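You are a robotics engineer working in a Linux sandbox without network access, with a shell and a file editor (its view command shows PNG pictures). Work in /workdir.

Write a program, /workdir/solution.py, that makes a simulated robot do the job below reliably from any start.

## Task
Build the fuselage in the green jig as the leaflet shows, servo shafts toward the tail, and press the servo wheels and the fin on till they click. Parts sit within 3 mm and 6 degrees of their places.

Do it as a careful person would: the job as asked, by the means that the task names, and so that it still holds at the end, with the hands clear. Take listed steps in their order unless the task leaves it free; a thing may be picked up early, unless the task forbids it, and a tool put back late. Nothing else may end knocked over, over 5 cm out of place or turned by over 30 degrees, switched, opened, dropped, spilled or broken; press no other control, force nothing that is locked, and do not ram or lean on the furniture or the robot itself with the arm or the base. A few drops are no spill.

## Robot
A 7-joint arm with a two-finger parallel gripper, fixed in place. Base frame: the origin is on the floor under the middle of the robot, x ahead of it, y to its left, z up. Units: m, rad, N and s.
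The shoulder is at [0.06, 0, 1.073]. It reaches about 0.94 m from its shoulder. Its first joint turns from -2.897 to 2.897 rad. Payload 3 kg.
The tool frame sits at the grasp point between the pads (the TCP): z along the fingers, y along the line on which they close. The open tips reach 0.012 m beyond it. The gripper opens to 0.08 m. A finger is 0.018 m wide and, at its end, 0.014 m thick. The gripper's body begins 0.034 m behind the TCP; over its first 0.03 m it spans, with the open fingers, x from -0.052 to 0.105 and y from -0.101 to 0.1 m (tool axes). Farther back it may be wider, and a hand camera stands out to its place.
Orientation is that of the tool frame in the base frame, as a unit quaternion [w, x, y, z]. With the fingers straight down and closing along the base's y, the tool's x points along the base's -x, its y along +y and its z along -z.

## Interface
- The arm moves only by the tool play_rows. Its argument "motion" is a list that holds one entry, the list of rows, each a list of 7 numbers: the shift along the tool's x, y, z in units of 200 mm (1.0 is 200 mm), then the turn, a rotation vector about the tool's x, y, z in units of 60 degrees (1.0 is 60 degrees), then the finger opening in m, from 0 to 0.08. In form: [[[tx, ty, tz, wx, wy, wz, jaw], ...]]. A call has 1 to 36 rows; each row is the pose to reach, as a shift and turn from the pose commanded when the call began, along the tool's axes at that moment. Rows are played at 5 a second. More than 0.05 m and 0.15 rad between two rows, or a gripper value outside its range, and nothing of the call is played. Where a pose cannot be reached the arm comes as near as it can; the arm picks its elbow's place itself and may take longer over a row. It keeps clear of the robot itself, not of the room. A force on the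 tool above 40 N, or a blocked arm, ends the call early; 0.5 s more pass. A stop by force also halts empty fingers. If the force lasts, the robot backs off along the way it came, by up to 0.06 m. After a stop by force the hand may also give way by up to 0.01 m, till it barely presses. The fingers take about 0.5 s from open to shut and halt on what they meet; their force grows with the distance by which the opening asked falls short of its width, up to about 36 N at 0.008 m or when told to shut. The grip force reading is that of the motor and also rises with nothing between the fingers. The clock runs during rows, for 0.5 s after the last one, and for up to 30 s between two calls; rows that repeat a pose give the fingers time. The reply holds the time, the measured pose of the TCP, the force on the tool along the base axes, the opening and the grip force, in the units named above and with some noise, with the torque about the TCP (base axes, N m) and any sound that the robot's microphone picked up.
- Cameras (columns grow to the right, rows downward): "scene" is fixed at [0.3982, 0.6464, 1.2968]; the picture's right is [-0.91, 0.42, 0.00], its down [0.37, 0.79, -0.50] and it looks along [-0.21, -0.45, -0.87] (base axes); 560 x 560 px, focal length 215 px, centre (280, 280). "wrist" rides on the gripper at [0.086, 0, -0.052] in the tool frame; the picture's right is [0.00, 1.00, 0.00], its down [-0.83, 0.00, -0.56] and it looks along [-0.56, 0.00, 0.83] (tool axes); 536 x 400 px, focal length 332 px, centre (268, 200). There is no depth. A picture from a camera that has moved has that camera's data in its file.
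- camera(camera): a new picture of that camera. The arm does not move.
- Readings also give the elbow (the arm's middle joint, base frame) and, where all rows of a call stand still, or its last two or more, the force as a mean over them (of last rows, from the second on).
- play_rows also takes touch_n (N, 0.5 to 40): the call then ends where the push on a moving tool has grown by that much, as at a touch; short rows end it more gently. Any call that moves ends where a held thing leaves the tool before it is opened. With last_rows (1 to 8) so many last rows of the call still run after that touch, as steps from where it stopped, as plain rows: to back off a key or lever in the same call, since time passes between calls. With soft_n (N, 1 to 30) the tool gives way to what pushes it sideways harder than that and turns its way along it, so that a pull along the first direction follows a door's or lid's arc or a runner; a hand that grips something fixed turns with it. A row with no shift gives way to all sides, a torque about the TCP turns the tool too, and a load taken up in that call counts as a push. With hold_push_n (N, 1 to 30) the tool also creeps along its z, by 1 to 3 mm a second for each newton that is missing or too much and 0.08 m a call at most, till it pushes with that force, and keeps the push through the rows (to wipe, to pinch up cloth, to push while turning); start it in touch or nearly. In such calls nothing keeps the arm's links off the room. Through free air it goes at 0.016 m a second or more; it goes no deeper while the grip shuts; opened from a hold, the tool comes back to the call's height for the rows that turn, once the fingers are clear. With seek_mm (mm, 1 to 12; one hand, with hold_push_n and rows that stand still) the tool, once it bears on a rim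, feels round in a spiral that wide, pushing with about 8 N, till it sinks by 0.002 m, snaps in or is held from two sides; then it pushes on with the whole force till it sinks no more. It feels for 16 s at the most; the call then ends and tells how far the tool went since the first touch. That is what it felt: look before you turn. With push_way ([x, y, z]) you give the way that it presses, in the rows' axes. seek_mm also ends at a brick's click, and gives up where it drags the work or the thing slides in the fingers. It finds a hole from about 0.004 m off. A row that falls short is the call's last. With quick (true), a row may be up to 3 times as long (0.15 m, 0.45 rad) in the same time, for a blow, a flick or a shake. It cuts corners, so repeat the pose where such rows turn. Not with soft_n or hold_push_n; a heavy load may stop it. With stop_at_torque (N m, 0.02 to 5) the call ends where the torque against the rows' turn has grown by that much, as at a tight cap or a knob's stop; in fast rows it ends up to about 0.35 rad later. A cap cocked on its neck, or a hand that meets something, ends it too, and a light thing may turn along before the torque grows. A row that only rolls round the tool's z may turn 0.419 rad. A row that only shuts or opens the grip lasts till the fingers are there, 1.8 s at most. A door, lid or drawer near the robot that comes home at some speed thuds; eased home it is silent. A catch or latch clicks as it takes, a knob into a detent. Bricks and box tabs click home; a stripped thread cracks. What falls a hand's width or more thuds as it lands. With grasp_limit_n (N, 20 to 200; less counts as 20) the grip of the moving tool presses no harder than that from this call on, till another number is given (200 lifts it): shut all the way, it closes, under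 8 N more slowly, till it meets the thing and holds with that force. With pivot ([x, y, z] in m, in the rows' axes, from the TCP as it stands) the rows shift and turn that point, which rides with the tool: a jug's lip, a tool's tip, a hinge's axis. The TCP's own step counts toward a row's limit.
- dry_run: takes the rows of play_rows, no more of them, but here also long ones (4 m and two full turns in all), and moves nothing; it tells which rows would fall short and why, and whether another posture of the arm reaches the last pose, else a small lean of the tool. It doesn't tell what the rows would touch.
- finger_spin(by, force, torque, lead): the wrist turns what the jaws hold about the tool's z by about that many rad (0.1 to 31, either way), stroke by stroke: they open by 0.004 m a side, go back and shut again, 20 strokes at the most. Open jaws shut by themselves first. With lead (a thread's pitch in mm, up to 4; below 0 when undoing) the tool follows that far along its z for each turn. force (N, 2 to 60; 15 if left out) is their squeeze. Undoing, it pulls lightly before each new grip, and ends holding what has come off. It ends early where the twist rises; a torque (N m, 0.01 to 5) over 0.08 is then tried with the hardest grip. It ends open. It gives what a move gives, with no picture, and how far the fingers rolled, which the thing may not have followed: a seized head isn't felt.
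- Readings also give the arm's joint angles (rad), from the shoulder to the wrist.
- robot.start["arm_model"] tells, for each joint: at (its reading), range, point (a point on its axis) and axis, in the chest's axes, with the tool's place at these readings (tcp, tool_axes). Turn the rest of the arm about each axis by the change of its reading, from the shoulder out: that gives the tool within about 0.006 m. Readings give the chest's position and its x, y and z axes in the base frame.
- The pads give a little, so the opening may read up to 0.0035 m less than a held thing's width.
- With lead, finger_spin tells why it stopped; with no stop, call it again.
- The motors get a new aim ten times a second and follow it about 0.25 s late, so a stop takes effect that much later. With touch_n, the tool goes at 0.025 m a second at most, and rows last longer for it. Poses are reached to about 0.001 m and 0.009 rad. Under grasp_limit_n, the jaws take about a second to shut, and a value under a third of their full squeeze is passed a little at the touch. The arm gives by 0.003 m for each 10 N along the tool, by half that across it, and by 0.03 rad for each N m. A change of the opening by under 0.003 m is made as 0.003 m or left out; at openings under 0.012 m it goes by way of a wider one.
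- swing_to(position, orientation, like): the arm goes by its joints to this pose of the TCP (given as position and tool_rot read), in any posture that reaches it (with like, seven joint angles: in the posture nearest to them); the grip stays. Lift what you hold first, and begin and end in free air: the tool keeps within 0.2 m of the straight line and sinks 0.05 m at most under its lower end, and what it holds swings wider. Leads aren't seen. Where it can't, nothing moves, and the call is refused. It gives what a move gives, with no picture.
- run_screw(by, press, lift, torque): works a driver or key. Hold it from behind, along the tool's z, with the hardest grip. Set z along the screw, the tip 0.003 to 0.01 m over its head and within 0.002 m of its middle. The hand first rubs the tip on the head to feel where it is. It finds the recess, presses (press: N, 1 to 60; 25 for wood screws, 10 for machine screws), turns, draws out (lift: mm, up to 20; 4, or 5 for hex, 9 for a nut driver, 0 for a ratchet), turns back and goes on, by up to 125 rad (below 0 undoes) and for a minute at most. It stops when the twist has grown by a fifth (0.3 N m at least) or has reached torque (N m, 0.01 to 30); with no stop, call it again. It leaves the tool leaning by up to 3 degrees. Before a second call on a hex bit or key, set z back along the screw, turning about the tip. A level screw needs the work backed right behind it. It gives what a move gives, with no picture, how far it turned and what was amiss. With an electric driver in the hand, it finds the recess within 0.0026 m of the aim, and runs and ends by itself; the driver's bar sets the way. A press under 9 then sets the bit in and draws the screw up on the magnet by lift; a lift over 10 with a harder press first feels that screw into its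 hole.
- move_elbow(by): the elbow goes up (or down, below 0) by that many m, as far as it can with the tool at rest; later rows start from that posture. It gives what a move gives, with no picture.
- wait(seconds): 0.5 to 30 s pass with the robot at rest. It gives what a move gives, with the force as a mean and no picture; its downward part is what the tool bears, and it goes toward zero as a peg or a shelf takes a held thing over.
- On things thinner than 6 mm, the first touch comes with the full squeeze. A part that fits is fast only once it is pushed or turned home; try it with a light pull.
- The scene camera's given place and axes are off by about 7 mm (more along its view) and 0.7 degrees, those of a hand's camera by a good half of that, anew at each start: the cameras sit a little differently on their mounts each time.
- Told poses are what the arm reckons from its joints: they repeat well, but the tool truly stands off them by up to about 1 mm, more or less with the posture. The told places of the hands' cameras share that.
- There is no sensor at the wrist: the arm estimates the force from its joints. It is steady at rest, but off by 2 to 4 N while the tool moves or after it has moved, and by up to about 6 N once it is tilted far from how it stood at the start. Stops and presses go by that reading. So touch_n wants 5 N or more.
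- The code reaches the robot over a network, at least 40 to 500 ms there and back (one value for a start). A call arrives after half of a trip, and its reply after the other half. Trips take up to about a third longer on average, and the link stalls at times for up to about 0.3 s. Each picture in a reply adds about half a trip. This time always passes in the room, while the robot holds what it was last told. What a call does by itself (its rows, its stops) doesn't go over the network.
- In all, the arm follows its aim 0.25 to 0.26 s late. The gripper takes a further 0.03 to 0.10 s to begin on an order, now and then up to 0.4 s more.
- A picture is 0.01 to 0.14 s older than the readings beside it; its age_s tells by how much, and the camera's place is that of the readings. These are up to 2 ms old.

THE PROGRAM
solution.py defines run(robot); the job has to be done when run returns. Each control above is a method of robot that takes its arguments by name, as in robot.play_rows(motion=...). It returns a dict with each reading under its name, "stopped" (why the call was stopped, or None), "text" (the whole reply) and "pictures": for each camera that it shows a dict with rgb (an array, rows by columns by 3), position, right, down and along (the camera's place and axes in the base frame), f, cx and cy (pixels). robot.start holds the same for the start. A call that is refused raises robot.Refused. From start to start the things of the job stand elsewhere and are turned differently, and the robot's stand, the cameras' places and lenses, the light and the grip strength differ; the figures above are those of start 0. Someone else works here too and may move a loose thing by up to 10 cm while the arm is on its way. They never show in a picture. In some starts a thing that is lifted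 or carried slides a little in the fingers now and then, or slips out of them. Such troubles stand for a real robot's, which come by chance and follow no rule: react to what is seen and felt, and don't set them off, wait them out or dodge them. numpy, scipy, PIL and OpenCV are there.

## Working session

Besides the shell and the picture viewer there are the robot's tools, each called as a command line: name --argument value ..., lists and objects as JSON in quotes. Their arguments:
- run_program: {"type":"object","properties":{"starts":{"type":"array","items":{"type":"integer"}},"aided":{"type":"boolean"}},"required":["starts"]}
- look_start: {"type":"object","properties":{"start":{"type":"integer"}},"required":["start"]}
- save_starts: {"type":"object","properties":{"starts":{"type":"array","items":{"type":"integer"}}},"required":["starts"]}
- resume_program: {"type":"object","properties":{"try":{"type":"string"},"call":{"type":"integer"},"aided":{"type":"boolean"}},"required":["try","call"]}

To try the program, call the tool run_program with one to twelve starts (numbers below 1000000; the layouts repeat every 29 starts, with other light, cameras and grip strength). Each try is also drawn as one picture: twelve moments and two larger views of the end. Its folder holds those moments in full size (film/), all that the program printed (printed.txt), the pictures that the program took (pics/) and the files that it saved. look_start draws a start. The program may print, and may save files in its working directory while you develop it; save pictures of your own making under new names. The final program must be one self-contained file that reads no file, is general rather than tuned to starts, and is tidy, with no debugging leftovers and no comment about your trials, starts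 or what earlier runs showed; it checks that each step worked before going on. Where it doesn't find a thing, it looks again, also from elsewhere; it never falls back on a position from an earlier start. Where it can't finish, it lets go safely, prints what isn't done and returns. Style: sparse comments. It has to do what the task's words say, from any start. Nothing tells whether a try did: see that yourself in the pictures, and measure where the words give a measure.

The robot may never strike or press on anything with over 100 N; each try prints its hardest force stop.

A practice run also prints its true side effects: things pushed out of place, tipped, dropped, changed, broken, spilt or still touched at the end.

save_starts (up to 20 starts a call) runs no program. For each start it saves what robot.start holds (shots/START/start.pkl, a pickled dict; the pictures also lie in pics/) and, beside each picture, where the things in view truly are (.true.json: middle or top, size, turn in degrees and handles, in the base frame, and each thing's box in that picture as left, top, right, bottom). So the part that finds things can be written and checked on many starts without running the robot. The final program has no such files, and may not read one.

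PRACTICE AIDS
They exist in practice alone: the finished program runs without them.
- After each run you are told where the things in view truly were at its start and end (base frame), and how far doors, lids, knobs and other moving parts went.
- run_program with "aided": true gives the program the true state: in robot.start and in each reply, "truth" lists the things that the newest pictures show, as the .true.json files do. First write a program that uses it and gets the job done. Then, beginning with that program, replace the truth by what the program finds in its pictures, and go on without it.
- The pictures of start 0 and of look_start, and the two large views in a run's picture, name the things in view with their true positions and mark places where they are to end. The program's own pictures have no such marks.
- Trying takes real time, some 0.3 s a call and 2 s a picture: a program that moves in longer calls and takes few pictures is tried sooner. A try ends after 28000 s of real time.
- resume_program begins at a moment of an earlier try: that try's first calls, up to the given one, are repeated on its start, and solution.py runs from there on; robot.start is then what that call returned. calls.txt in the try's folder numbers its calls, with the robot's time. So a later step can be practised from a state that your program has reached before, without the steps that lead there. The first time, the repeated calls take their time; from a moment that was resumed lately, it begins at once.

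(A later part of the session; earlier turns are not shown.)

```bash
cd /workdir && cat src/f_parts.py src/b_models.py
```

```text
# ---------------------------------------------------------------- the parts and their places

PAD = np.array(list(itertools.product(np.arange(-8.5, 9), [0], np.arange(-8.5, 12))))
HALF_TURN = turn(EZ, 180)
FORMERS = ('firewall', 'window former', 'forked former', 'low former')
BOXY = ('battery', 'receiver', 'boom', 'servo')
SEARCH_ORDER = (*FORMERS, 'dowel', 'tailplane', 'fin', 'hatch', 'battery', 'servo', 'side', 'boom', 'servo plate',
                'receiver', 'servo wheel')
RESTS_ON = {'side': FORMERS, 'boom': ('low former',), 'servo plate': ('side',), 'servo': ('servo plate',),
            'servo wheel': ('servo',), 'dowel': ('side',), 'tailplane': ('boom',), 'fin': ('boom',)}


class Grip:
    """A way to hold a part: the tool's pose in the part's frame, and the width between the pads."""

    def __init__(self, tool, width, cost):
        self.tool, self.width, self.cost = tool, width, cost


def out_of_sight(shape, tool):
    """The share of a held shape that lies behind the fingers, where the hand's camera misses it."""
    x, _, z = apply(inv(tool), shape.cloud[::20]).T
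    return (x + 2.1 * z < -24).mean()


def tool_axes(across, down):
    return pose(axes=np.array([np.cross(across, down), across, down]).T)


def rated(shape, tools, width, cost):
    """Grips for those tool poses whose pads both meet the shape, either way round. Much contact is cheap."""
    tools = np.array(tools)
    touching = [shape.contains(place_all(tools, PAD + side * (width / 2 - 0.7) * EY).reshape(-1, 3)) for side in (-1, 1)]
    areas = (touching[0] & touching[1]).reshape(len(tools), -1).sum(1)
    wider = shape.contains(place_all(tools, finger_points(width + 1)[::2]).reshape(-1, 3)).reshape(len(tools), -1).any(1)
    levers = np.linalg.norm(tools[:, :3, 3] - shape.middle, axis=1)
    return [Grip(tool @ flip, width, cost + 0.6 * math.log(1 + 100 / area) + lever / 80 + out_of_sight(shape, tool @ flip))
            for tool, area, lever in zip(tools, areas * ~wider, levers) if area > 2 for flip in (np.eye(4), HALF_TURN)]


def grips(shape, across, width, spots, backs=(0,), pitches=range(-60, 61, 10), cost=0.0):
    """Grips that shut across an axis, aimed at the spots and drawn back from them."""
    return rated(shape, [shift(*spot) @ tool_axes(across, EX if across[2] else -EZ) @ turn(EY, pitch) @ shift(z=-back)
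                         for spot in spots for pitch in pitches for back in backs], width, cost)


def low_grips(shape, across, width, spots, downs=(-EZ,), pitches=range(-50, 51, 10), cost=0.0):
    """Grips whose fingertips, at the spots, just clear what the shape lies on."""
    tools = []
    for down, spot, pitch, clearance in itertools.product(downs, spots, pitches, (0.6, 1.6)):
        tool = shift(*spot) @ tool_axes(across, down) @ turn(EY, pitch) @ shift(z=-TIP)
        lowest = apply(tool, [(-9, 0, TIP), (9, 0, TIP)])
        lowest = lowest[lowest @ down > (lowest @ down).max() - 0.01].mean(0)
        tools.append(shift(*spot - lowest + down * ((shape.corners @ down).max() - clearance - down @ spot)) @ tool)
    return rated(shape, tools, width, cost)


class Part:
    """One piece of the kit. It goes home along a straight line of the given length."""

    def __init__(self, name, shape, holds, goal, travel, twins=(), home=None, clicks=False, axis=None, faces=()):
        self.name, self.shape, self.grips, self.goal, self.travel = name, shape, tuple(holds), goal, travel
        self.twins = [np.eye(4), *twins]
        self.home, self.clicks, self.axis = home, clicks, axis
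        self.faces = [np.eye(4), *faces]
        self.rests_on, self.labelled = RESTS_ON.get(name, ()), name in ('battery', 'receiver')
        self.size = (shape.high - shape.low).max()
        self.pose, self.prior, self.placed, self.clicked = None, None, False, False
        self.doubted = np.zeros(3)

    def cloud(self, T=None):
        return apply(self.pose if T is None else T, self.shape.cloud)

    def marks(self, T):
        return self.cloud(T)[::len(self.shape.cloud) // 16]

    def way(self, grip):
        """The direction in which it goes home. A dowel goes sideways, held by its end and under the camera."""
        if self.axis != 1:
            return -EZ
        way = -np.sign(grip.tool[1, 3]) * EY
        return way if abs(grip.tool[1, 3]) > 42 and way @ grip.tool[:3, 0] > 0 and way @ grip.tool[:3, 2] > -0.1 else None

    def tidy(self, T):
        """Of the poses that look the same as T, the one that is turned most like the goal."""
        if self.axis is not None:
            axis = T[:3, self.axis]
            x = unit(np.cross(axis, EZ) + 0.03 * np.cross(axis, np.cross(EX, axis)) * (self.axis == 2))
            T = pose(T[:3, 3], np.array([x, axis, np.cross(x, axis)] if self.axis == 1 else [x, np.cross(axis, x), axis]).T)
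        return max((T @ twin for twin in self.twins), key=lambda other: np.trace(other) + 3 * other[2, 2])

    def error(self):
        """How far the part is from its goal, in mm and degrees."""
        distance = np.linalg.norm(apply(self.pose, self.shape.middle) - apply(self.goal, self.shape.middle))
        if self.axis is None:
            return distance, apart(self.goal, self.pose)[1]
        return distance, math.acos(np.clip(self.pose[self.axis, self.axis], -1, 1)) / DEG

    def threaded(self):
        """Whether it is a dowel that sticks in a hole."""
        near = np.abs(self.cloud() - self.goal[:3, 3]) < (6, 33, 6)
        return self.axis == 1 and near.all(1).any()

    def core(self):
        """Points a little way inside it."""
        picks = slice(0, None, 1 + len(self.shape.skin) // 400)
        return apply(self.pose, self.shape.skin[picks] - 1.3 * self.shape.skin_normal[picks])

    def seated(self):
        """Whether it sits in its place, though maybe not yet true."""
        x, y, z = np.abs(apply(self.pose, self.shape.middle) - apply(self.goal, self.shape.middle))
        if self.axis == 1:
            return x < 5 and y < 18 and z < 6 and self.error()[1] < 8
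        return self.clicked or x < 5 and y < 5 and z < 1.2 + self.clicks and self.error()[1] < 5

    def within(self, mm, degrees):
        return self.pose is not None and (np.array(self.error()) < (mm, degrees)).all()


def kit():
    """The parts in the leaflet's order."""
    all_round, slight = range(-180, 180, 10), range(-30, 31, 10)
    on_side, on_end = [turn(EX, 90), turn(EX, -90)], [turn(EY, 90), turn(EY, -90)]
    parts = []
    for name, shape, goal in (('battery', Shape(battery()), shift(45, 0, 35)),
                              ('receiver', Shape(receiver(), 1.5), shift(135, 0, 40))):
        length, width, _ = 2 * shape.high
        holds = grips(shape, EX, length, [(0, 0, 0)], range(0, 25, 3), all_round, length / 200)
        holds += grips(shape, EY, width, [(0, 0, 0)], range(0, 37, 3), all_round, width / 200)
        parts.append(Part(name, shape, holds, goal, 9, [HALF_TURN], faces=[*on_side, *on_end, turn(EX, 180)]))
    for name, prisms, x, rack in zip(FORMERS, formers(), SLOTS, (97, 321, -15, 209)):
        shape = Shape(prisms)
        top = shape.high[2]
        holds = grips(shape, EX, 3, [(0, y, top - depth) for y in (-22, 0, 22) for depth in (4, 8, 14, 20)], pitches=slight)
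        holds += grips(shape, EY, 58.4, [(0, 0, top - 8)], (0, 4, 8), cost=3)
        holds += grips(shape, EX, 3, [(0, 0, top / 2)], range(14, 45, 6), range(-180, 180, 20), 3)
        holds += low_grips(shape, EY, 58.4, [(0, 0, max(top - 18, 43))], (EX, -EX), range(-55, 56, 5), 3)
        holds += low_grips(shape, EY, 36, [(0, 0, 2)], (EX, -EX), range(-30, 31, 15), 3)
        holds += low_grips(shape, EZ, top - 12, [(0, y, top / 2 + 6) for y in (-29, 29)], (EX, -EX), (-15, 0, 15), 3)
        parts.append(Part(name, shape, holds, shift(x, 0, 5), 11, [HALF_TURN], shift(rack, 105, 4) @ turn(EZ, 90),
                          faces=on_end))
    shape = Shape(side())
    holds = grips(shape, EY, 3, [(x, 0, z) for x in (-20, 0, 20) for z in (52, 58)], pitches=slight)
    holds += grips(shape, EY, 3, [(x, 0, 39) for x in (-120, -95, -70, 65, 120)], pitches=range(-40, 41, 10))
    holds += low_grips(shape, EX, 34, [(45, 0, 23.5)], (EY, -EY), (-50, -45, -40, 40, 45, 50), 3)
    holds += low_grips(shape, EZ, 45, [(x, 0, 22.5) for x in (-100, -70)], (EY, -EY), (-15, 0, 15), 3)
    holds += low_grips(shape, EZ, 66, [(x, 0, 33) for x in (-20, 0, 20)], (EY, -EY), slight, 3)
    parts += [Part('side', shape, holds, shift(135, y, 16), 25, faces=on_side) for y in (31, -31)]
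    shape = Shape(boom())
    holds = grips(shape, EY, 10, [(x, 0, 0) for x in range(-130, 100, 15)], (0, 3, 6, 8, 10), range(-40, 41, 10))
    holds += grips(shape, EZ, 10, [(x, 0, 0) for x in range(-130, 100, 45)], (3, 8), all_round, 2)
    holds += grips(shape, EY, 10, [(x, 0, 0) for x in range(-130, 100, 45)], (3, 8), range(150, 211, 15), 2)
    holds += grips(shape, EX, 14, [(-60, 0, 0)], (18, 19, 20), all_round, 2)
    parts.append(Part('boom', shape, holds, shift(330, 0, 43), 18, home=shift(115, -98, 25), faces=on_side))
    shape = Shape(servo_plate(), 1.5)
    holds = grips(shape, EX, 52, [(0, y, 0) for y in (-12, 0, 12)], (4, 7, 9), range(-30, 31, 5))
    holds += low_grips(shape, EX, 52, [(0, y, 0) for y in (-20, -10, 0, 10, 20)], pitches=range(-45, 46, 5))
    holds += grips(shape, EY, 73, [(0, 0, 0)], (4, 7, 9), range(-30, 31, 5), 1)
    holds += low_grips(shape, EY, 73, [(0, 0, 0)], pitches=range(-45, 46, 5), cost=1)
    holds += grips(shape, EZ, 3, [(0, 0, 0)], (18, 24, 30), range(-180, 180, 15), 3)
    parts.append(Part('servo plate', shape, holds, shift(225, 0, 60.5), 7, [HALF_TURN, turn(EX, 180), turn(EY, 180)]))
    shape = Shape(servo(), 1.2)
    holds = grips(shape, EX, 22.8, [(0, 0, 5)], (9.7, 11), range(-40, 41, 10))
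    holds += grips(shape, EY, 11.8, [(0, 0, 3), (0, 0, -5)], (0, 5, 10, 13), all_round, 0.7)
    holds += grips(shape, EX, 32, [(0, 0, 1)], (0, 3, 6, 9), all_round, 0.7)
    holds += low_grips(shape, EX, 32, [(0, 0, z) for z in (-2, 1, 4)], (EY, -EY), range(-55, 56, 5), 0.7)
    parts += [Part('servo', shape, holds, shift(225, y, 62), 16, faces=on_side) for y in (17, -17)]
    shape = Shape(wheel(), 1.2)
    holds = grips(shape, EX, 21, [(0, 0, 7.2)], (4, 6, 8, 10), range(-70, 71, 10))
    holds += grips(shape, EX, 21, [(0, 0, 7.2)], (5, 9), [*range(-130, -79, 10), *range(80, 131, 10)], 1)
    holds += low_grips(shape, EX, 21, [(0, 0, 7.2)], (EZ,), range(-50, 51, 5), 1)
    holds = [Grip(turn(EZ, a) @ g.tool, g.width, g.cost) for g in holds for a in range(0, 180, 30)]
    parts += [Part('servo wheel', shape, holds, shift(230.5, y, 74), 4, [turn(EZ, a) for a in range(30, 360, 30)],
                   clicks=True, axis=2, faces=[turn(EX, a) for a in (41, 90, 180)]) for y in (17, -17)]
    shape = Shape(dowel())
    holds = grips(shape, EX, 6, [(0, y, 0) for y in (-46, -44, 44, 46)], (1, 3), range(-20, 21, 10))
    holds += low_grips(shape, EX, 6, [(0, y, 0) for y in (-40, -12, 0, 12, 40)], pitches=slight)
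    parts += [Part('dowel', shape, holds, shift(135 + x, 0, 72), 83, [HALF_TURN], shift(410, y, 19) @ turn(EZ, 90),
                   axis=1) for x, y in zip(DOWEL_HOLES, (-80, -120))]
    shape = Shape(hatch())
    holds = grips(shape, EY, 36, [(x, 0, 12) for x in (0, 8, 16, 24)], (6, 8, 10, 13), range(-50, 51, 10))
    holds += grips(shape, EY, 65, [(x, 0, 1.5) for x in (-25, 0, 25)], (6, 9, 11), range(-50, 51, 10), 1)
    holds += grips(shape, EY, 65, [(x, 0, 1.5) for x in (-30, 0, 30)], (5, 9), range(60, 301, 10), 2)
    holds += grips(shape, EX, 72, [(0, y, -2.5) for y in (-24, 0, 24)], (10, 12, 14), range(120, 241, 10), 2)
    parts.append(Part('hatch', shape, holds, shift(39.3, 0, 61), 5, faces=[turn(EY, 110), turn(EY, 180)]))
    shape = Shape(tailplane())
    holds = grips(shape, EX, 58, [(0, y, 0) for y in (-8, 0, 8)], (4, 6, 8, 10), range(-45, 46, 5))
    holds += low_grips(shape, EX, 58, [(0, 0, 0)], pitches=range(-45, 46, 5))
    parts.append(Part('tailplane', shape, holds, shift(465, 0, 53), 13, [turn(EX, 180)], shift(410, -185, 14) @ turn(EZ, 90)))
    shape = Shape(fin())
    holds = grips(shape, EY, 4, [(x, 0, z) for x in (8, 15) for z in (53, 60)], pitches=slight)
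    root = Shape([box('red', -24, 29.5, -3, 3, 6, 16)])
    holds += grips(root, EX, 53.5, [(2.75, y, 11) for y in (-4, -2, 0, 2, 4)], (7, 9), range(-140, 141, 5), 2)
    parts.append(Part('fin', shape, holds, shift(465, 0, 55), 9, home=shift(600, 115, 4), clicks=True,
                      faces=[turn(EX, 94), turn(EX, -94)]))
    return parts


# ---------------------------------------------------------------- the kit

SLOTS = (0, 90, 180, 270)
DOWEL_HOLES = (-28, 28)


def jig():
    slots = [rect(x - 2.9, x + 2.9, -20, 20) for x in SLOTS]
    return [Prism('green', 'z', 0, 16, rect(-30, 500, -52, 52), slots),
            *[box('floor', x + 4, x + 86, -28.5, 28.5, 16, 19) for x in SLOTS[:3]],
            Prism('black', 'z', 19, 28, rect(7, 83, -18, 18), [rect(13.2, 76.8, -11.8, 11.8)]),
            Prism('black', 'z', 19, 28, rect(115, 155, -15, 15), [rect(121.2, 148.8, -8.8, 8.8)]),
            Prism('green', 'x', 402, 418, mirrored([(20, 16), (20, 47), (7.4, 47), (5.4, 44), (5.4, 38)])),
            box('green', 453, 477, -12, 12, 16, 38, 0.8)]


def racks():
    def block(*size):
        return box('rack', *size, 0.8)

    def cradle(x0, x1, y, wide, gap, top, floor):
        outline = mirrored([(wide, 4), (wide, top), (gap, top), (gap, floor)])
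        return Prism('rack', 'x', x0, x1, np.add(outline, (y, 0)))

    solids = [block(-65, 370, 87, 123, 0, 4), block(380, 440, -135, -65, 0, 4), block(535, 665, -185, 150, 0, 4)]
    for x in (-15, 97, 209, 321):
        solids += [block(x - 38, x + 38, 95, 103.1, 4, 14), block(x - 38, x + 38, 106.9, 115, 4, 14)]
    for x in (35, 205):
        solids += [block(x - 8, x + 8, -215, -78, 0, 4), cradle(x - 8, x + 8, -98, 14, 6, 26, 20)]
        solids += [cradle(x - 8, x + 8, y, 13, 2, 20, 6) for y in (-198, -153)]
    solids += [cradle(x, x + 8, y, 11, 3.4, 20, 16) for x in (380, 432) for y in (-120, -80)]
    solids += [block(x - 4, x + 4, -220, -150, 0, 12) for x in (365, 455)]
    solids += [block(x - 3, x + 3, -10, 50, 4, 14) for x in (582, 618)]
    for x in (570, 632):
        solids += [Prism('rack', 'z', 4, 12, rect(x - 17, x + 17, -173.5, -150.5),
                         [rect(x - 12.2, x + 12.2, -168.7, -155.3)]),
                   post('rack', x, -112, 6, 4, 12, 16), post('rack', x, -112, 1.6, 12, 16, 8)]
    return solids


def former(height, paint='wood', cut=(), holes=()):
    half = [(18, 0), (18, 12), (39, 12), (39, 37), (34.5, 37), (32.8, 33), (32.8, 24), (29.2, 24),
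            (29.2, height - 5), (26.7, height), *cut]
    return [Prism(paint, 'x', -1.5, 1.5, mirrored(half), holes)]


def formers():
    return [former(55, 'ply', holes=[circle(0, 40, 7)]), former(75, holes=[octagon(-19, 19, 29, 64, 5)]),
            former(75, cut=[(20, 75), (20, 51), (16, 47), (7.5, 47), (5.3, 43), (5.3, 34)]),
            former(49, cut=[(7.5, 49), (5.3, 45), (5.3, 34)])]


def battery():
    return [box('yellow', -31, 31, -11, 11, -16, 16, 2.5)]


def receiver():
    return [box('grey', -13, 13, -8, 8, -21, 21, 1.8)]


def side():
    bottom = [(x + u, v) for x in (-135, -45, 45, 135)
              for u, v in ((-3.3, 0), (-1.8, 4), (-1.8, 12), (1.8, 12), (1.8, 4), (3.3, 0))]
    top = [(146, 0), (146, 36), (130, 50), (102.3, 50), (100.3, 47), (100.3, 43), (79.7, 43), (79.7, 47),
           (77.7, 50), (62, 50), (50, 66), (-41, 66), (-51, 45), (-146, 45), (-146, 0)]
    holes = [octagon(-28, 28, 14, 40, 8), octagon(62, 118, 12, 32, 7), *[circle(x, 56, 3.5, 10) for x in DOWEL_HOLES]]
    return [Prism('wood', 'y', -1.5, 1.5, bottom + top, holes)]


def boom():
    return [box('black', -163, 163, -5, 5, -5, 5, 0.5), box('floor', 109, 161, -12, 12, 5, 8),
            *[box('ply', x, x + 5, -9.5, 9.5, -8, 9) for x in (-67, -58)],
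            *[post('white', x, 0, 2.5, 8, 20.5, 14) for x in (120, 150)]]


def servo_plate():
    outline = mirrored([(10, -36.5), (10, -28.7), (26, -28.7), (26, 28.7), (10, 28.7), (10, 36.5)])
    return [Prism('ply', 'z', -1.5, 1.5, outline, [rect(-11.9, 11.9, y - 6.4, y + 6.4) for y in (-17, 17)])]


def servo():
    return [box('blue', -11.4, 11.4, -5.9, 5.9, -16, 8, 0.7), box('blue', -16, -11.4, -5.9, 5.9, 0, 2, 0.3),
            box('blue', 11.4, 16, -5.9, 5.9, 0, 2, 0.3), post('blue', 5.5, 0, 5.6, 8, 12, 16),
            post('white', 5.5, 0, 2.2, 12, 15.4, 14)]


def wheel():
    return [Prism('white', 'z', 5.5, 9, circle(0, 0, 10.55, 28), faint_foot=True),
            Prism('white', 'z', 0, 5.5, circle(0, 0, 4.2, 14), [circle(0, 0, 2.3, 10)])]


def dowel():
    tips = [Prism('dowel', 'y', *sorted((sign * a, sign * b)), circle(0, 0, radius, 8), radius=0.3)
            for sign in (-1, 1) for a, b, radius in ((45.5, 48, 2.6), (48, 50, 1.9))]
    return [Prism('dowel', 'y', -45.5, 45.5, circle(0, 0, 2.95, 24)), *tips]


def hatch():
    canopy = [(-32, 3), (35.3, 3), (35.3, 22.7), (4, 22.7), (-16.5, 16.5), (-32, 5.3)]
    return [box('red', -42.5, 42.5, -32.5, 32.5, 0, 3, 0.4), Prism('navy', 'y', -17.4, 17.4, canopy, radius=3),
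            box('floor', -36, 36, -28, 28, -5, 0)]


def tailplane():
    half = [(-29, 12), (-8, 86), (20, 86), (29, 80)]
    outline = half + [(x, -y) for x, y in reversed(half)]
    return [Prism('red', 'z', -2, 2, outline, [circle(x, 0, 2.9, 14) for x in (-15, 15)])]


def fin():
    return [Prism('white', 'z', 0, 11, octagon(-24, 24, -7, 7, 3)),
            Prism('red', 'y', -2, 2, [(-23.2, 11), (29.5, 11), (31.5, 76.5), (25.8, 82), (8.2, 82)])]


FIXTURES = Shape(jig() + racks(), 2.5)
TABLE = Shape([box('table', -212, 697, -255, 455, -20, 0)], 40)
LEAFLET = Shape([box('paper', -210, 210, 0, 3, 3, 300)], 6)
LEAFLET_LEAN = turn(EX, -29)
WORKBENCH_EDGE, WORKBENCH_TOP = 772, 132
```

```bash
cd /workdir && cat src/c_search.py
```

```text
# ---------------------------------------------------------------- looking for parts

# log of red over green, of blue over green, and of brightness, all against the table's
PAINTS = {'table': (0, 0, 0), 'paper': (0.02, -0.05, 0), 'green': (-0.24, -0.16, -0.55), 'floor': (0.14, -0.27, 0),
          'rack': (0.29, -0.4, -0.9), 'wood': (0.18, -0.3, -0.5), 'ply': (0.37, -0.53, -0.7),
          'dowel': (0.3, -0.5, -0.4), 'black': (0, 0.01, -1.35), 'grey': (-0.02, 0.02, -0.7),
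          'white': (0.04, -0.03, -0.2), 'red': (1.2, -0.13, -0.85), 'navy': (-0.2, 0.3, -1.4),
          'blue': (-0.19, 0.53, -1.1), 'yellow': (0.23, -1.3, -0.8), 'burnt': (0.38, -0.33, -1.3)}
LABELS = {paint: k for k, paint in enumerate([*PAINTS, 'beyond', 'hand'])}
RANDOM = np.random.default_rng(0)


class Clues:
    """A view at half size, compared with the bodies that are known to be in it."""

    def __init__(self, view, bodies):
        self.view = view
        small = cv2.resize(view.smooth, None, fx=0.5, fy=0.5, interpolation=cv2.INTER_AREA)
        self.labels = np.full(small.shape[:2], LABELS['beyond'], np.uint8)
        self.outlines = np.zeros_like(self.labels)
        self.add([(TABLE, np.eye(4)), (FIXTURES, np.eye(4)), *bodies])
        logs = np.log(small + 6)
        light = logs.mean(2)
        known = self.labels < len(PAINTS)
        expected = np.array([*PAINTS.values(), (0, 0, 0), (0, 0, 0)], np.float32)[self.labels]
        tones = np.dstack([logs[..., 0] - logs[..., 1], logs[..., 2] - logs[..., 1], light])
        plain = np.isin(self.labels, [LABELS[p] for p in ('table', 'green', 'floor')]) & (small.max(2) < 250)
        self.tones = tones - np.median((tones - expected)[plain if plain.sum() > 300 else ...].reshape(-1, 3), 0)
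        self.noise = 0.9 / np.exp(light)
        shade = np.where(known, self.tones[..., 2] - expected[..., 2], -0.2)
        window = int(view.f * 22 / max(view.camera[2, 3], 100)) * 2 + 1
        self.tones[..., 2] -= (cv2.medianBlur(np.clip(shade * 50 + 170, 0, 255).astype(np.uint8), window) - 170.0) / 50
        dx, dy = (cv2.Sobel(np.log(view.smooth + 20), -1, *way) / 8 for way in ((1, 0), (0, 1)))
        slant = np.dstack([(dy * dy - dx * dx).sum(2), -2 * (dx * dy).sum(2)])
        slant /= (np.linalg.norm(slant, axis=2) + 0.07 ** 2)[..., None]
        self.slant = cv2.resize(slant, None, fx=0.5, fy=0.5, interpolation=cv2.INTER_AREA)

    def add(self, bodies):
        view = self.view
        prisms = [(apply(T, p.corners)[:, 2].max(), p, T) for shape, T in bodies for p in shape.prisms]
        fingers = [(1e3, p, view.camera @ T) for shape, T in view.hand for p in shape.prisms]
        for _, prism, T in sorted(prisms, key=lambda entry: entry[0]) + fingers:
            faces = self.faces(prism, T)
            cv2.fillPoly(self.outlines, faces[:len(prism.rings)], 0, shift=2)
            for face in faces[len(prism.rings):]:
                cv2.fillPoly(self.labels, [face], LABELS[prism.side_paint], shift=2)
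            cv2.fillPoly(self.labels, faces[:len(prism.rings)], LABELS[prism.paint], shift=2)
            cv2.polylines(self.outlines, faces, True, 1, 2, shift=2)
        self.maps = {}

    def faces(self, prism, T):
        """The rings of the near end, then the near sides, in quarters of the small picture's pixels."""
        to_camera = inv(self.view.camera) @ T
        eye = inv(to_camera)[:3, 3] @ prism.axes
        near = prism.hi if eye[2] > prism.lo else prism.lo
        ends = [[prism.lift(corner, w) for corner in (prism.a, prism.b)] for w in (prism.lo, prism.hi)]
        sides = np.stack([*ends[0], *ends[1][::-1]], 1)[((eye[:2] - prism.a) * prism.normal).sum(1) > 0]
        polygons = [apply(to_camera, face) for face in [*(prism.lift(ring, near) for ring in prism.rings), *sides]]
        return [((c[:, :2] / c[:, 2:] * self.view.f + self.view.centre - 0.5) * 2).astype(np.int32)
                for c in map(in_front, polygons)]

    def density(self, paint):
        tone = np.array(PAINTS[paint], np.float32)
        depth = np.linalg.norm(tone[:2])
        u, v = tone[:2] / depth if depth else (1, 0)
        a, b, light = (self.tones - tone).transpose(2, 0, 1)
        gloss = 0.3 if paint in ('red', 'navy', 'blue', 'yellow') else 0.13
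        base = 0.012 if paint == 'table' else 0.02
        spreads = (base + gloss * depth + self.noise, base + gloss * depth / 4 + self.noise,
                   0.16 if paint == 'table' else 0.25 if paint in ('rack', 'green', 'floor', 'paper') else 0.4)
        misfit = sum((x / s) ** 2 for x, s in zip((a * u + b * v, b * u - a * v, light), spreads))
        return (1 + misfit / 6) ** -4.5 / (15 * spreads[0] * spreads[1] * spreads[2])

    def evidence(self, paint):
        """From -1 to 1: how much better the paint explains each pixel than what is known to be there."""
        if 'known' not in self.maps:
            known = np.zeros(self.labels.shape, np.float32)
            for name, label in LABELS.items():
                there = cv2.dilate((self.labels == label).astype(np.uint8), np.ones((3, 3), np.uint8))
                if name in PAINTS and there.any():
                    known = np.maximum(known, self.density(name) * there)
            self.maps['known'] = known
        if paint not in self.maps:
            own, known = self.density(paint), self.maps['known']
            trust = np.ones(len(LABELS), np.float32)
            trust[[LABELS['paper'], LABELS['beyond'], LABELS['hand']]] = 0.5, 0.3, 0
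            trust[[LABELS['table'], LABELS['paper']]] *= 0.35 if paint == 'white' else 1
            self.maps[paint] = (own - known - 0.1) / (own + known + 0.2) * trust[self.labels]
        return self.maps[paint]

    def layers(self, paints, blur):
        """The paints' evidence and the unexplained edges, blurred by some mm, with an empty border."""
        fresh = np.where(self.labels == LABELS['hand'], 0, 1 - 0.6 * self.outlines)[..., None].astype(np.float32)
        stack = np.dstack([*(self.evidence(p) for p in paints), self.slant * fresh])
        sigma = max(0.5, blur * self.view.f / 2 / max(self.view.camera[2, 3], 100))
        stack = cv2.GaussianBlur(stack, (0, 0), sigma)
        stack[..., -2:] *= 0.7 + 1.2 * sigma
        return np.pad(stack, ((1, 1), (1, 1), (0, 0)))


def in_front(polygon, near=20):
    """A polygon in a camera's axes, cut off where it comes too near."""
    ahead = polygon[:, 2] > near
    if ahead.all():
        return polygon
    kept = []
    for a, b in zip(polygon, np.roll(polygon, -1, 0)):
        kept += [a] if a[2] > near else []
        kept += [a + (b - a) * (near - a[2]) / (b[2] - a[2])] if (a[2] > near) != (b[2] > near) else []
    return np.array(kept or [(-1e3, 0, near)])


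class Scorer:
    """Rates many poses of a shape at once by a few of its surface and edge points."""

    def __init__(self, shape, clues, blur, count):
        paints = sorted(set(shape.skin_paint))
        skin = RANDOM.choice(len(shape.skin), count)
        share = shape.share * np.where(shape.bend < 0.87, 1, 0.15)
        edge = RANDOM.choice(len(shape.points), count, p=share / share.sum())
        self.points = np.c_[np.vstack([shape.skin[skin], shape.points[edge]]), np.ones(2 * count)].T.astype(np.float32)
        normals = np.vstack([shape.skin_normal[skin], shape.n1[edge], shape.n2[edge]])
        feet = np.vstack([shape.skin[skin], shape.points[edge], shape.points[edge]])
        self.planes = np.c_[normals, -(normals * feet).sum(1)].T.astype(np.float32)
        self.tangent = shape.tangent[edge].T.astype(np.float32)
        self.sharp = (shape.bend[edge] < 0.87) * np.float32(0.4)
        self.paint = np.searchsorted(paints, shape.skin_paint[skin])
        self.layers = [(c.view, c.layers(paints, blur)) for c in clues]
        self.middle, self.count = shape.middle, count

    def __call__(self, poses):
        total, views, n = np.zeros(len(poses)), np.zeros(len(poses)), self.count
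        middles = place_all(poses, self.middle[None])[:, 0]
        for view, layers in self.layers:
            shown = np.flatnonzero(view.inside(view.project(middles), -40))
            to_camera = (inv(view.camera) @ poses[shown])[:, :3].astype(np.float32)
            x, y, z = (to_camera @ self.points).transpose(1, 0, 2)
            z = np.maximum(z, 20)
            x, y = x / z, y / z
            rows, columns, depth = layers.shape
            cell = (np.clip(y * (view.f / 2) + (view.centre[1] + 2.5) / 2, 0, rows - 1).astype(np.int32) * columns
                    + np.clip(x * (view.f / 2) + (view.centre[0] + 2.5) / 2, 0, columns - 1).astype(np.int32)) * depth
            eye = -np.einsum('nij,ni->nj', to_camera[..., :3], to_camera[..., 3])
            facing = (eye @ self.planes[:3] + self.planes[3]) / np.linalg.norm(eye - self.middle, axis=1)[:, None]
            flat = layers.ravel()
            colour = flat[cell[:, :n] + self.paint]
            tx, ty, tz = (to_camera[..., :3] @ self.tangent).transpose(1, 0, 2)
            tx, ty = tx - x[:, n:] * tz, ty - y[:, n:] * tz
            slant = ((tx * tx - ty * ty) * flat[cell[:, n:] + depth - 2]
                     + 2 * tx * ty * flat[cell[:, n:] + depth - 1]) / (np.hypot(tx, ty) + 1e-6)
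            one, other = facing[:, n:2 * n] > 0, facing[:, 2 * n:] > 0
            total[shown] += (4 * (colour * np.maximum(facing[:, :n], 0)).mean(1)
                             + 2.5 * (slant * ((one != other) + (one & other) * self.sharp)).mean(1))
            views[shown] += (colour != 0).mean(1)
        return total / (views + 0.7)


def proposals(shape, clues, count, on_table):
    """Random resting poses that put the shape over pixels of its own paint."""
    names, areas = np.unique(shape.skin_paint, return_counts=True)
    paint = names[areas.argmax()]
    odds = [np.maximum(cv2.blur(c.evidence(paint), (2, 2)) - 0.3, 0) * (c.labels < len(PAINTS)) * (not on_table)
            + 0.01 * (1 - c.outlines) * (c.labels == 0) * np.linalg.norm(c.slant, axis=2) ** 2 for c in clues]
    odds = [o.ravel() + 1e-9 for o in odds]
    source = RANDOM.choice(len(clues), count, p=unit(np.sqrt([float(o.sum()) for o in odds])) ** 2)
    faces = np.array([(0, 0, 0)] * 9 + [(1, 0, 0), (-1, 0, 0)] * 2 + [(0, 1, 0), (0, -1, 0), (2, 0, 0)]) * math.pi / 2
    lean = RANDOM.normal(size=(count, 3)) * (0.4, 0.4, 0) * RANDOM.choice([0, 0, 0.3, 1], (count, 1))
    axes = (Rotation.from_rotvec(RANDOM.uniform(0, 2 * math.pi, (count, 1)) * EZ) * Rotation.from_rotvec(lean)
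            * Rotation.from_rotvec(RANDOM.choice(faces, count))).as_matrix()
    poses = np.tile(np.eye(4), (count, 1, 1))
    poses[:, :3, :3] = axes
    rest = np.where(RANDOM.random(count) < 0.85, RANDOM.choice([0, 0, 4, 4, 8, 16], count), RANDOM.uniform(0, 80, count))
    poses[:, 2, 3] = rest * (not on_table) - (axes[:, 2] @ shape.corners.T).min(1)
    spots = np.einsum('nij,nj->ni', axes, RANDOM.choice(shape.skin[shape.skin_paint == paint], count))
    for k, (clue, chance) in enumerate(zip(clues, odds)):
        mine = source == k
        cells = np.searchsorted(np.cumsum(chance, dtype=float), RANDOM.random(mine.sum()) * chance.sum(dtype=float))
        pixels = np.c_[cells % clue.labels.shape[1], cells // clue.labels.shape[1]] * 2 + 0.5
        heights = (poses[mine, 2, 3] + spots[mine, 2])[:, None]
        poses[mine, :2, 3] = (clue.view.at_height(pixels, heights) - spots[mine])[:, :2]
    middles = place_all(poses, shape.middle[None])[:, 0, :2]
    return poses[((middles > TABLE.low[:2]) & (middles < TABLE.high[:2])).all(1)]


def climb(shape, poses, clues, level=False):
    """Improves the best of many poses by ever smaller random steps, and returns the few that lead."""
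    half = (shape.high - shape.low) / 2
    arms = np.sqrt((half ** 2).sum() - half ** 2) + 4
    pace = min(6.0, 2.5 + half.max() / 20)
    scorer = Scorer(shape, clues, 0.6 * pace, 48)
    scores = scorer(poses)
    for k, (kept, tries, size) in enumerate([(120, 10, 1), (60, 14, 1), (36, 20, 0.8), (24, 24, 0.6), (16, 30, 0.45),
                                             (12, 36, 0.3), (8, 40, 0.2), (8, 40, 0.15)]):
        if k == 3:
            scorer = Scorer(shape, clues, 1.0, 150)
        poses = poses[np.argsort(-scores)[:kept]]
        steps = RANDOM.normal(size=(len(poses), tries, 6)) * (RANDOM.random((len(poses), tries, 6)) < 0.5) * pace * size
        steps[:, 0] = 0
        steps = steps.reshape(-1, 6)
        children = np.repeat(poses, tries, 0)
        middles = place_all(children, shape.middle[None])[:, 0] + steps[:, :3] * (1, 1, 0.6 * (not level))
        if level:
            children[:, :3, :3] = Rotation.from_rotvec(steps[:, 5:] / arms[2] * EZ).as_matrix() @ children[:, :3, :3]
        else:
            children[:, :3, :3] = children[:, :3, :3] @ Rotation.from_rotvec(steps[:, 3:] / arms).as_matrix()
        children[:, :3, 3] = middles - children[:, :3, :3] @ shape.middle
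        scores = scorer(children).reshape(-1, tries)
        poses, scores = children[np.arange(len(poses)) * tries + scores.argmax(1)], scores.max(1)
    order = np.argsort(-scores)
    return poses[order], scores[order]


CUBE_TURNS = [pose(axes=R) for R in Rotation.create_group('O').as_matrix()]


def agreement(shape, T, clues, others):
    """From -1 to 1: how well the colours in the views go with the shape at this pose."""
    picks = np.arange(0, len(shape.skin), 1 + len(shape.skin) // 500)
    points, normals, paints = apply(T, shape.skin[picks]), shape.skin_normal[picks] @ T[:3, :3].T, shape.skin_paint[picks]
    total, area = 0.0, 1.0
    for clue in clues:
        facing = (unit(clue.view.camera[:3, 3] - points) * normals).sum(1)
        shown = facing > 0.25
        shown[shown] = clue.view.visible(points[shown], [(shape, T), *others])
        for paint in set(paints[shown]):
            mine = shown & (paints == paint)
            total += facing[mine] @ sample(clue.evidence(paint), clue.view.project(points[mine]) / 2 - 0.25)
            area += facing[mine].sum()
    return total / area


def best_views(clues, shape, T, count=4):
    """The views that show most of a body, and from nearest."""
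    points = apply(T, shape.skin[::1 + len(shape.skin) // 40])

    def worth(clue):
        return clue.view.visible(points, []).mean() ** 2 / np.linalg.norm(clue.view.camera[:3, 3] - points.mean(0))

    return sorted([c for c in clues if worth(c) > 0], key=worth)[-count:]


class Sighting:
    """A pose of a shape, fitted to the views and rated by its edges and colours."""

    def __init__(self, shape, guess, clues, others, prior=None, reaches=(5, 3, 2.5)):
        fit = Fit(shape, guess, [c.view for c in clues], others, prior, reaches)
        self.pose, self.prior, self.edges = fit.pose, prior, fit.score * fit.samples / (fit.samples + 5)
        self.colours = agreement(shape, fit.pose, clues, others)
        self.quality = self.edges + 0.4 * self.colours

    @property
    def found(self):
        return self.quality > 0.42 and self.edges > 0.24 and self.colours > -0.15


def tool_prior(hold, mm, degrees):
    """How well a body's pose is known, given in the axes of the frame that holds it."""
    carry = adjoint(hold)
    return carry.T @ stiffness(mm, degrees) @ carry


def levelled(shape, T):
    """The pose turned about the shape's middle so that it lies on its nearest face."""
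    k = np.abs(T[2, :3]).argmax()
    up = T[:3, k] * np.sign(T[2, k])
    middle = apply(T, shape.middle)
    return pose(middle, rotation(unit(np.cross(up, EZ)) * math.acos(min(up[2], 1)))) @ shift(*-middle) @ T


def rested(shape, T, room):
    """The pose lying flat on what is under it, or None where that is not level ground."""
    T = levelled(shape, T)
    points = apply(T, shape.cloud)
    bottom = points[:, 2].min()
    ground = room.height(points[points[:, 2] < bottom + 0.5], 2)
    level = np.median(ground)
    return shift(z=level - bottom) @ T if abs(level - bottom) < 9 and (np.abs(ground - level) < 0.3).mean() > 0.55 else None


def misplacement(shape, T, others, room):
    """Roughly in mm: how far a pose floats over all else, or is sunk into it."""
    picks = slice(0, None, 1 + len(shape.skin) // 150)
    core = apply(T, shape.skin[picks] - 1.3 * shape.skin_normal[picks])
    sunk = np.any([other.contains(apply(inv(place), core)) for other, place in others], 0).mean()
    floating, lowest = room.gap([T], shape.cloud, 3)[0], apply(T, shape.corners)[:, 2].min()
    return max(floating - 2, 0) + max(-lowest - 1.5, 0) + 30 * sunk


def lengthwise(shape, T, clues):
    """The best pose along the length of a rod, whose edges say little about that."""
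    size = shape.high - shape.low
    if np.sort(size)[1] > size.max() / 10:
        return T
    poses = np.array([T @ shift(*step * (size == size.max())) for step in np.arange(-45, 46, 1.5)])
    return poses[(Scorer(shape, clues, 0.7, 1500)(poses) - 0.0005 * np.abs(np.arange(-30, 31))).argmax()]


def settle(shape, guesses, clues, others, room):
    """The best sighting near one of the guesses. Lying flat and being upright count in its favour."""
    ranked = []
    for guess in guesses:
        near = best_views(clues, shape, guess, 5)
        guess = lengthwise(shape, guess, near)
        free = Sighting(shape, guess, near, others, stiffness(3, 8))
        ranked.append((0, free))
        flat = rested(shape, free.pose, room) if (shape.high - shape.low).max() < 90 else None
        if flat is not None:
            prior = tool_prior(pose(axes=flat[:3, :3]), (3, 3, 0.12), (0.25, 0.25, 8))
            ranked.append((0.07, Sighting(shape, flat, near, others, prior, (8, 4, 2.5))))
    for _, seen in ranked:
        seen.quality -= 0.025 * misplacement(shape, seen.pose, others, room)
    return max(ranked, key=lambda entry: entry[0] + entry[1].quality + 0.03 * entry[1].pose[2, 2])[1]


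def label_upright(shape, T, views, others):
    """From -1 to 1: how clearly the bold heading of a box's label is toward its top."""
    x, y, z = shape.high
    u, v = np.meshgrid(np.arange(3 - x, x - 3, 0.4), np.linspace(3 - z, z - 3, int(5 * z)))
    band = np.sign(v) * (np.abs(v) > z - 14)
    lead, total = 0.0, 0.004
    for view, sign in itertools.product(views, (-1, 1)):
        points = apply(T, np.dstack([u, np.full(u.shape, sign * y), v]))
        facing = sign * unit(view.camera[:3, 3] - T[:3, 3]) @ T[:3, 1]
        if facing > 0.2:
            shown = view.visible(points.reshape(-1, 3), others).reshape(u.shape)
            light = np.log(sample(view.smooth[..., 1], view.project(points)) + 10)
            ink = cv2.morphologyEx(light, cv2.MORPH_BLACKHAT, np.ones((1, 13))) * (shown & shown[::-1]) * facing
            lead, total = lead + (ink * band).mean(), total + (ink * band ** 2).mean()
    return lead / total


def dots_shown(T, views, others):
    """Above 0 where a wheel's dotted face is seen as the pose has it, below 0 where its hub is seen instead."""
    radii, angles = np.array([2.5, 3.5, 4.5, 5.5, 7.5, 8, 8.5])[:, None], np.arange(96) * math.pi / 48
    votes = []
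    for view in views:
        facing = unit(view.camera[:3, 3] - T[:3, 3]) @ T[:3, 2]
        face = np.full((7, 96), 7.25 + 1.75 * np.sign(facing))
        points = apply(T, np.dstack([radii * np.cos(angles), radii * np.sin(angles), face]))
        shown = view.visible(points.reshape(-1, 3), others).reshape(face.shape)
        if abs(facing) > 0.45 and shown.mean() > 0.4:
            light = np.log(sample(view.smooth[..., 1], view.project(points)) + 10)
            light = (light - np.median(light[shown])) * shown / shown.mean()
            dots = np.abs((light[4:] * np.exp(12j * angles)).mean(1)).max()
            votes.append(facing * (dots - 0.4 * np.abs(light[:4]).mean()))
    return np.mean(votes or [0])


def search(shape, clues, others, room, hints=(), on_table=False):
    """The best sighting of a shape anywhere in the views, or only on the bare table, where white hardly shows."""
    poses = proposals(shape, clues, 15000 if on_table else 5000, on_table)
    poses, _ = climb(shape, np.array([*poses, *hints] or [np.eye(4)]), clues)
    about = [shift(*shape.middle) @ R @ shift(*-shape.middle) for R in CUBE_TURNS]
    near = best_views(clues, shape, poses[0], 5)
    turned = np.array([poses[0] @ R for R in about])
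    upright, _ = climb(shape, turned[turned[:, 2, 2] > 0.5], near)
    turned, _ = climb(shape, turned, near)
    leaders = []
    for T in [*hints, *turned[:3], upright[0], *poses[:3]]:
        if all(max(apart(T, other)) > 3 for other in leaders):
            leaders.append(T)
    return settle(shape, leaders, clues, others, room)
```

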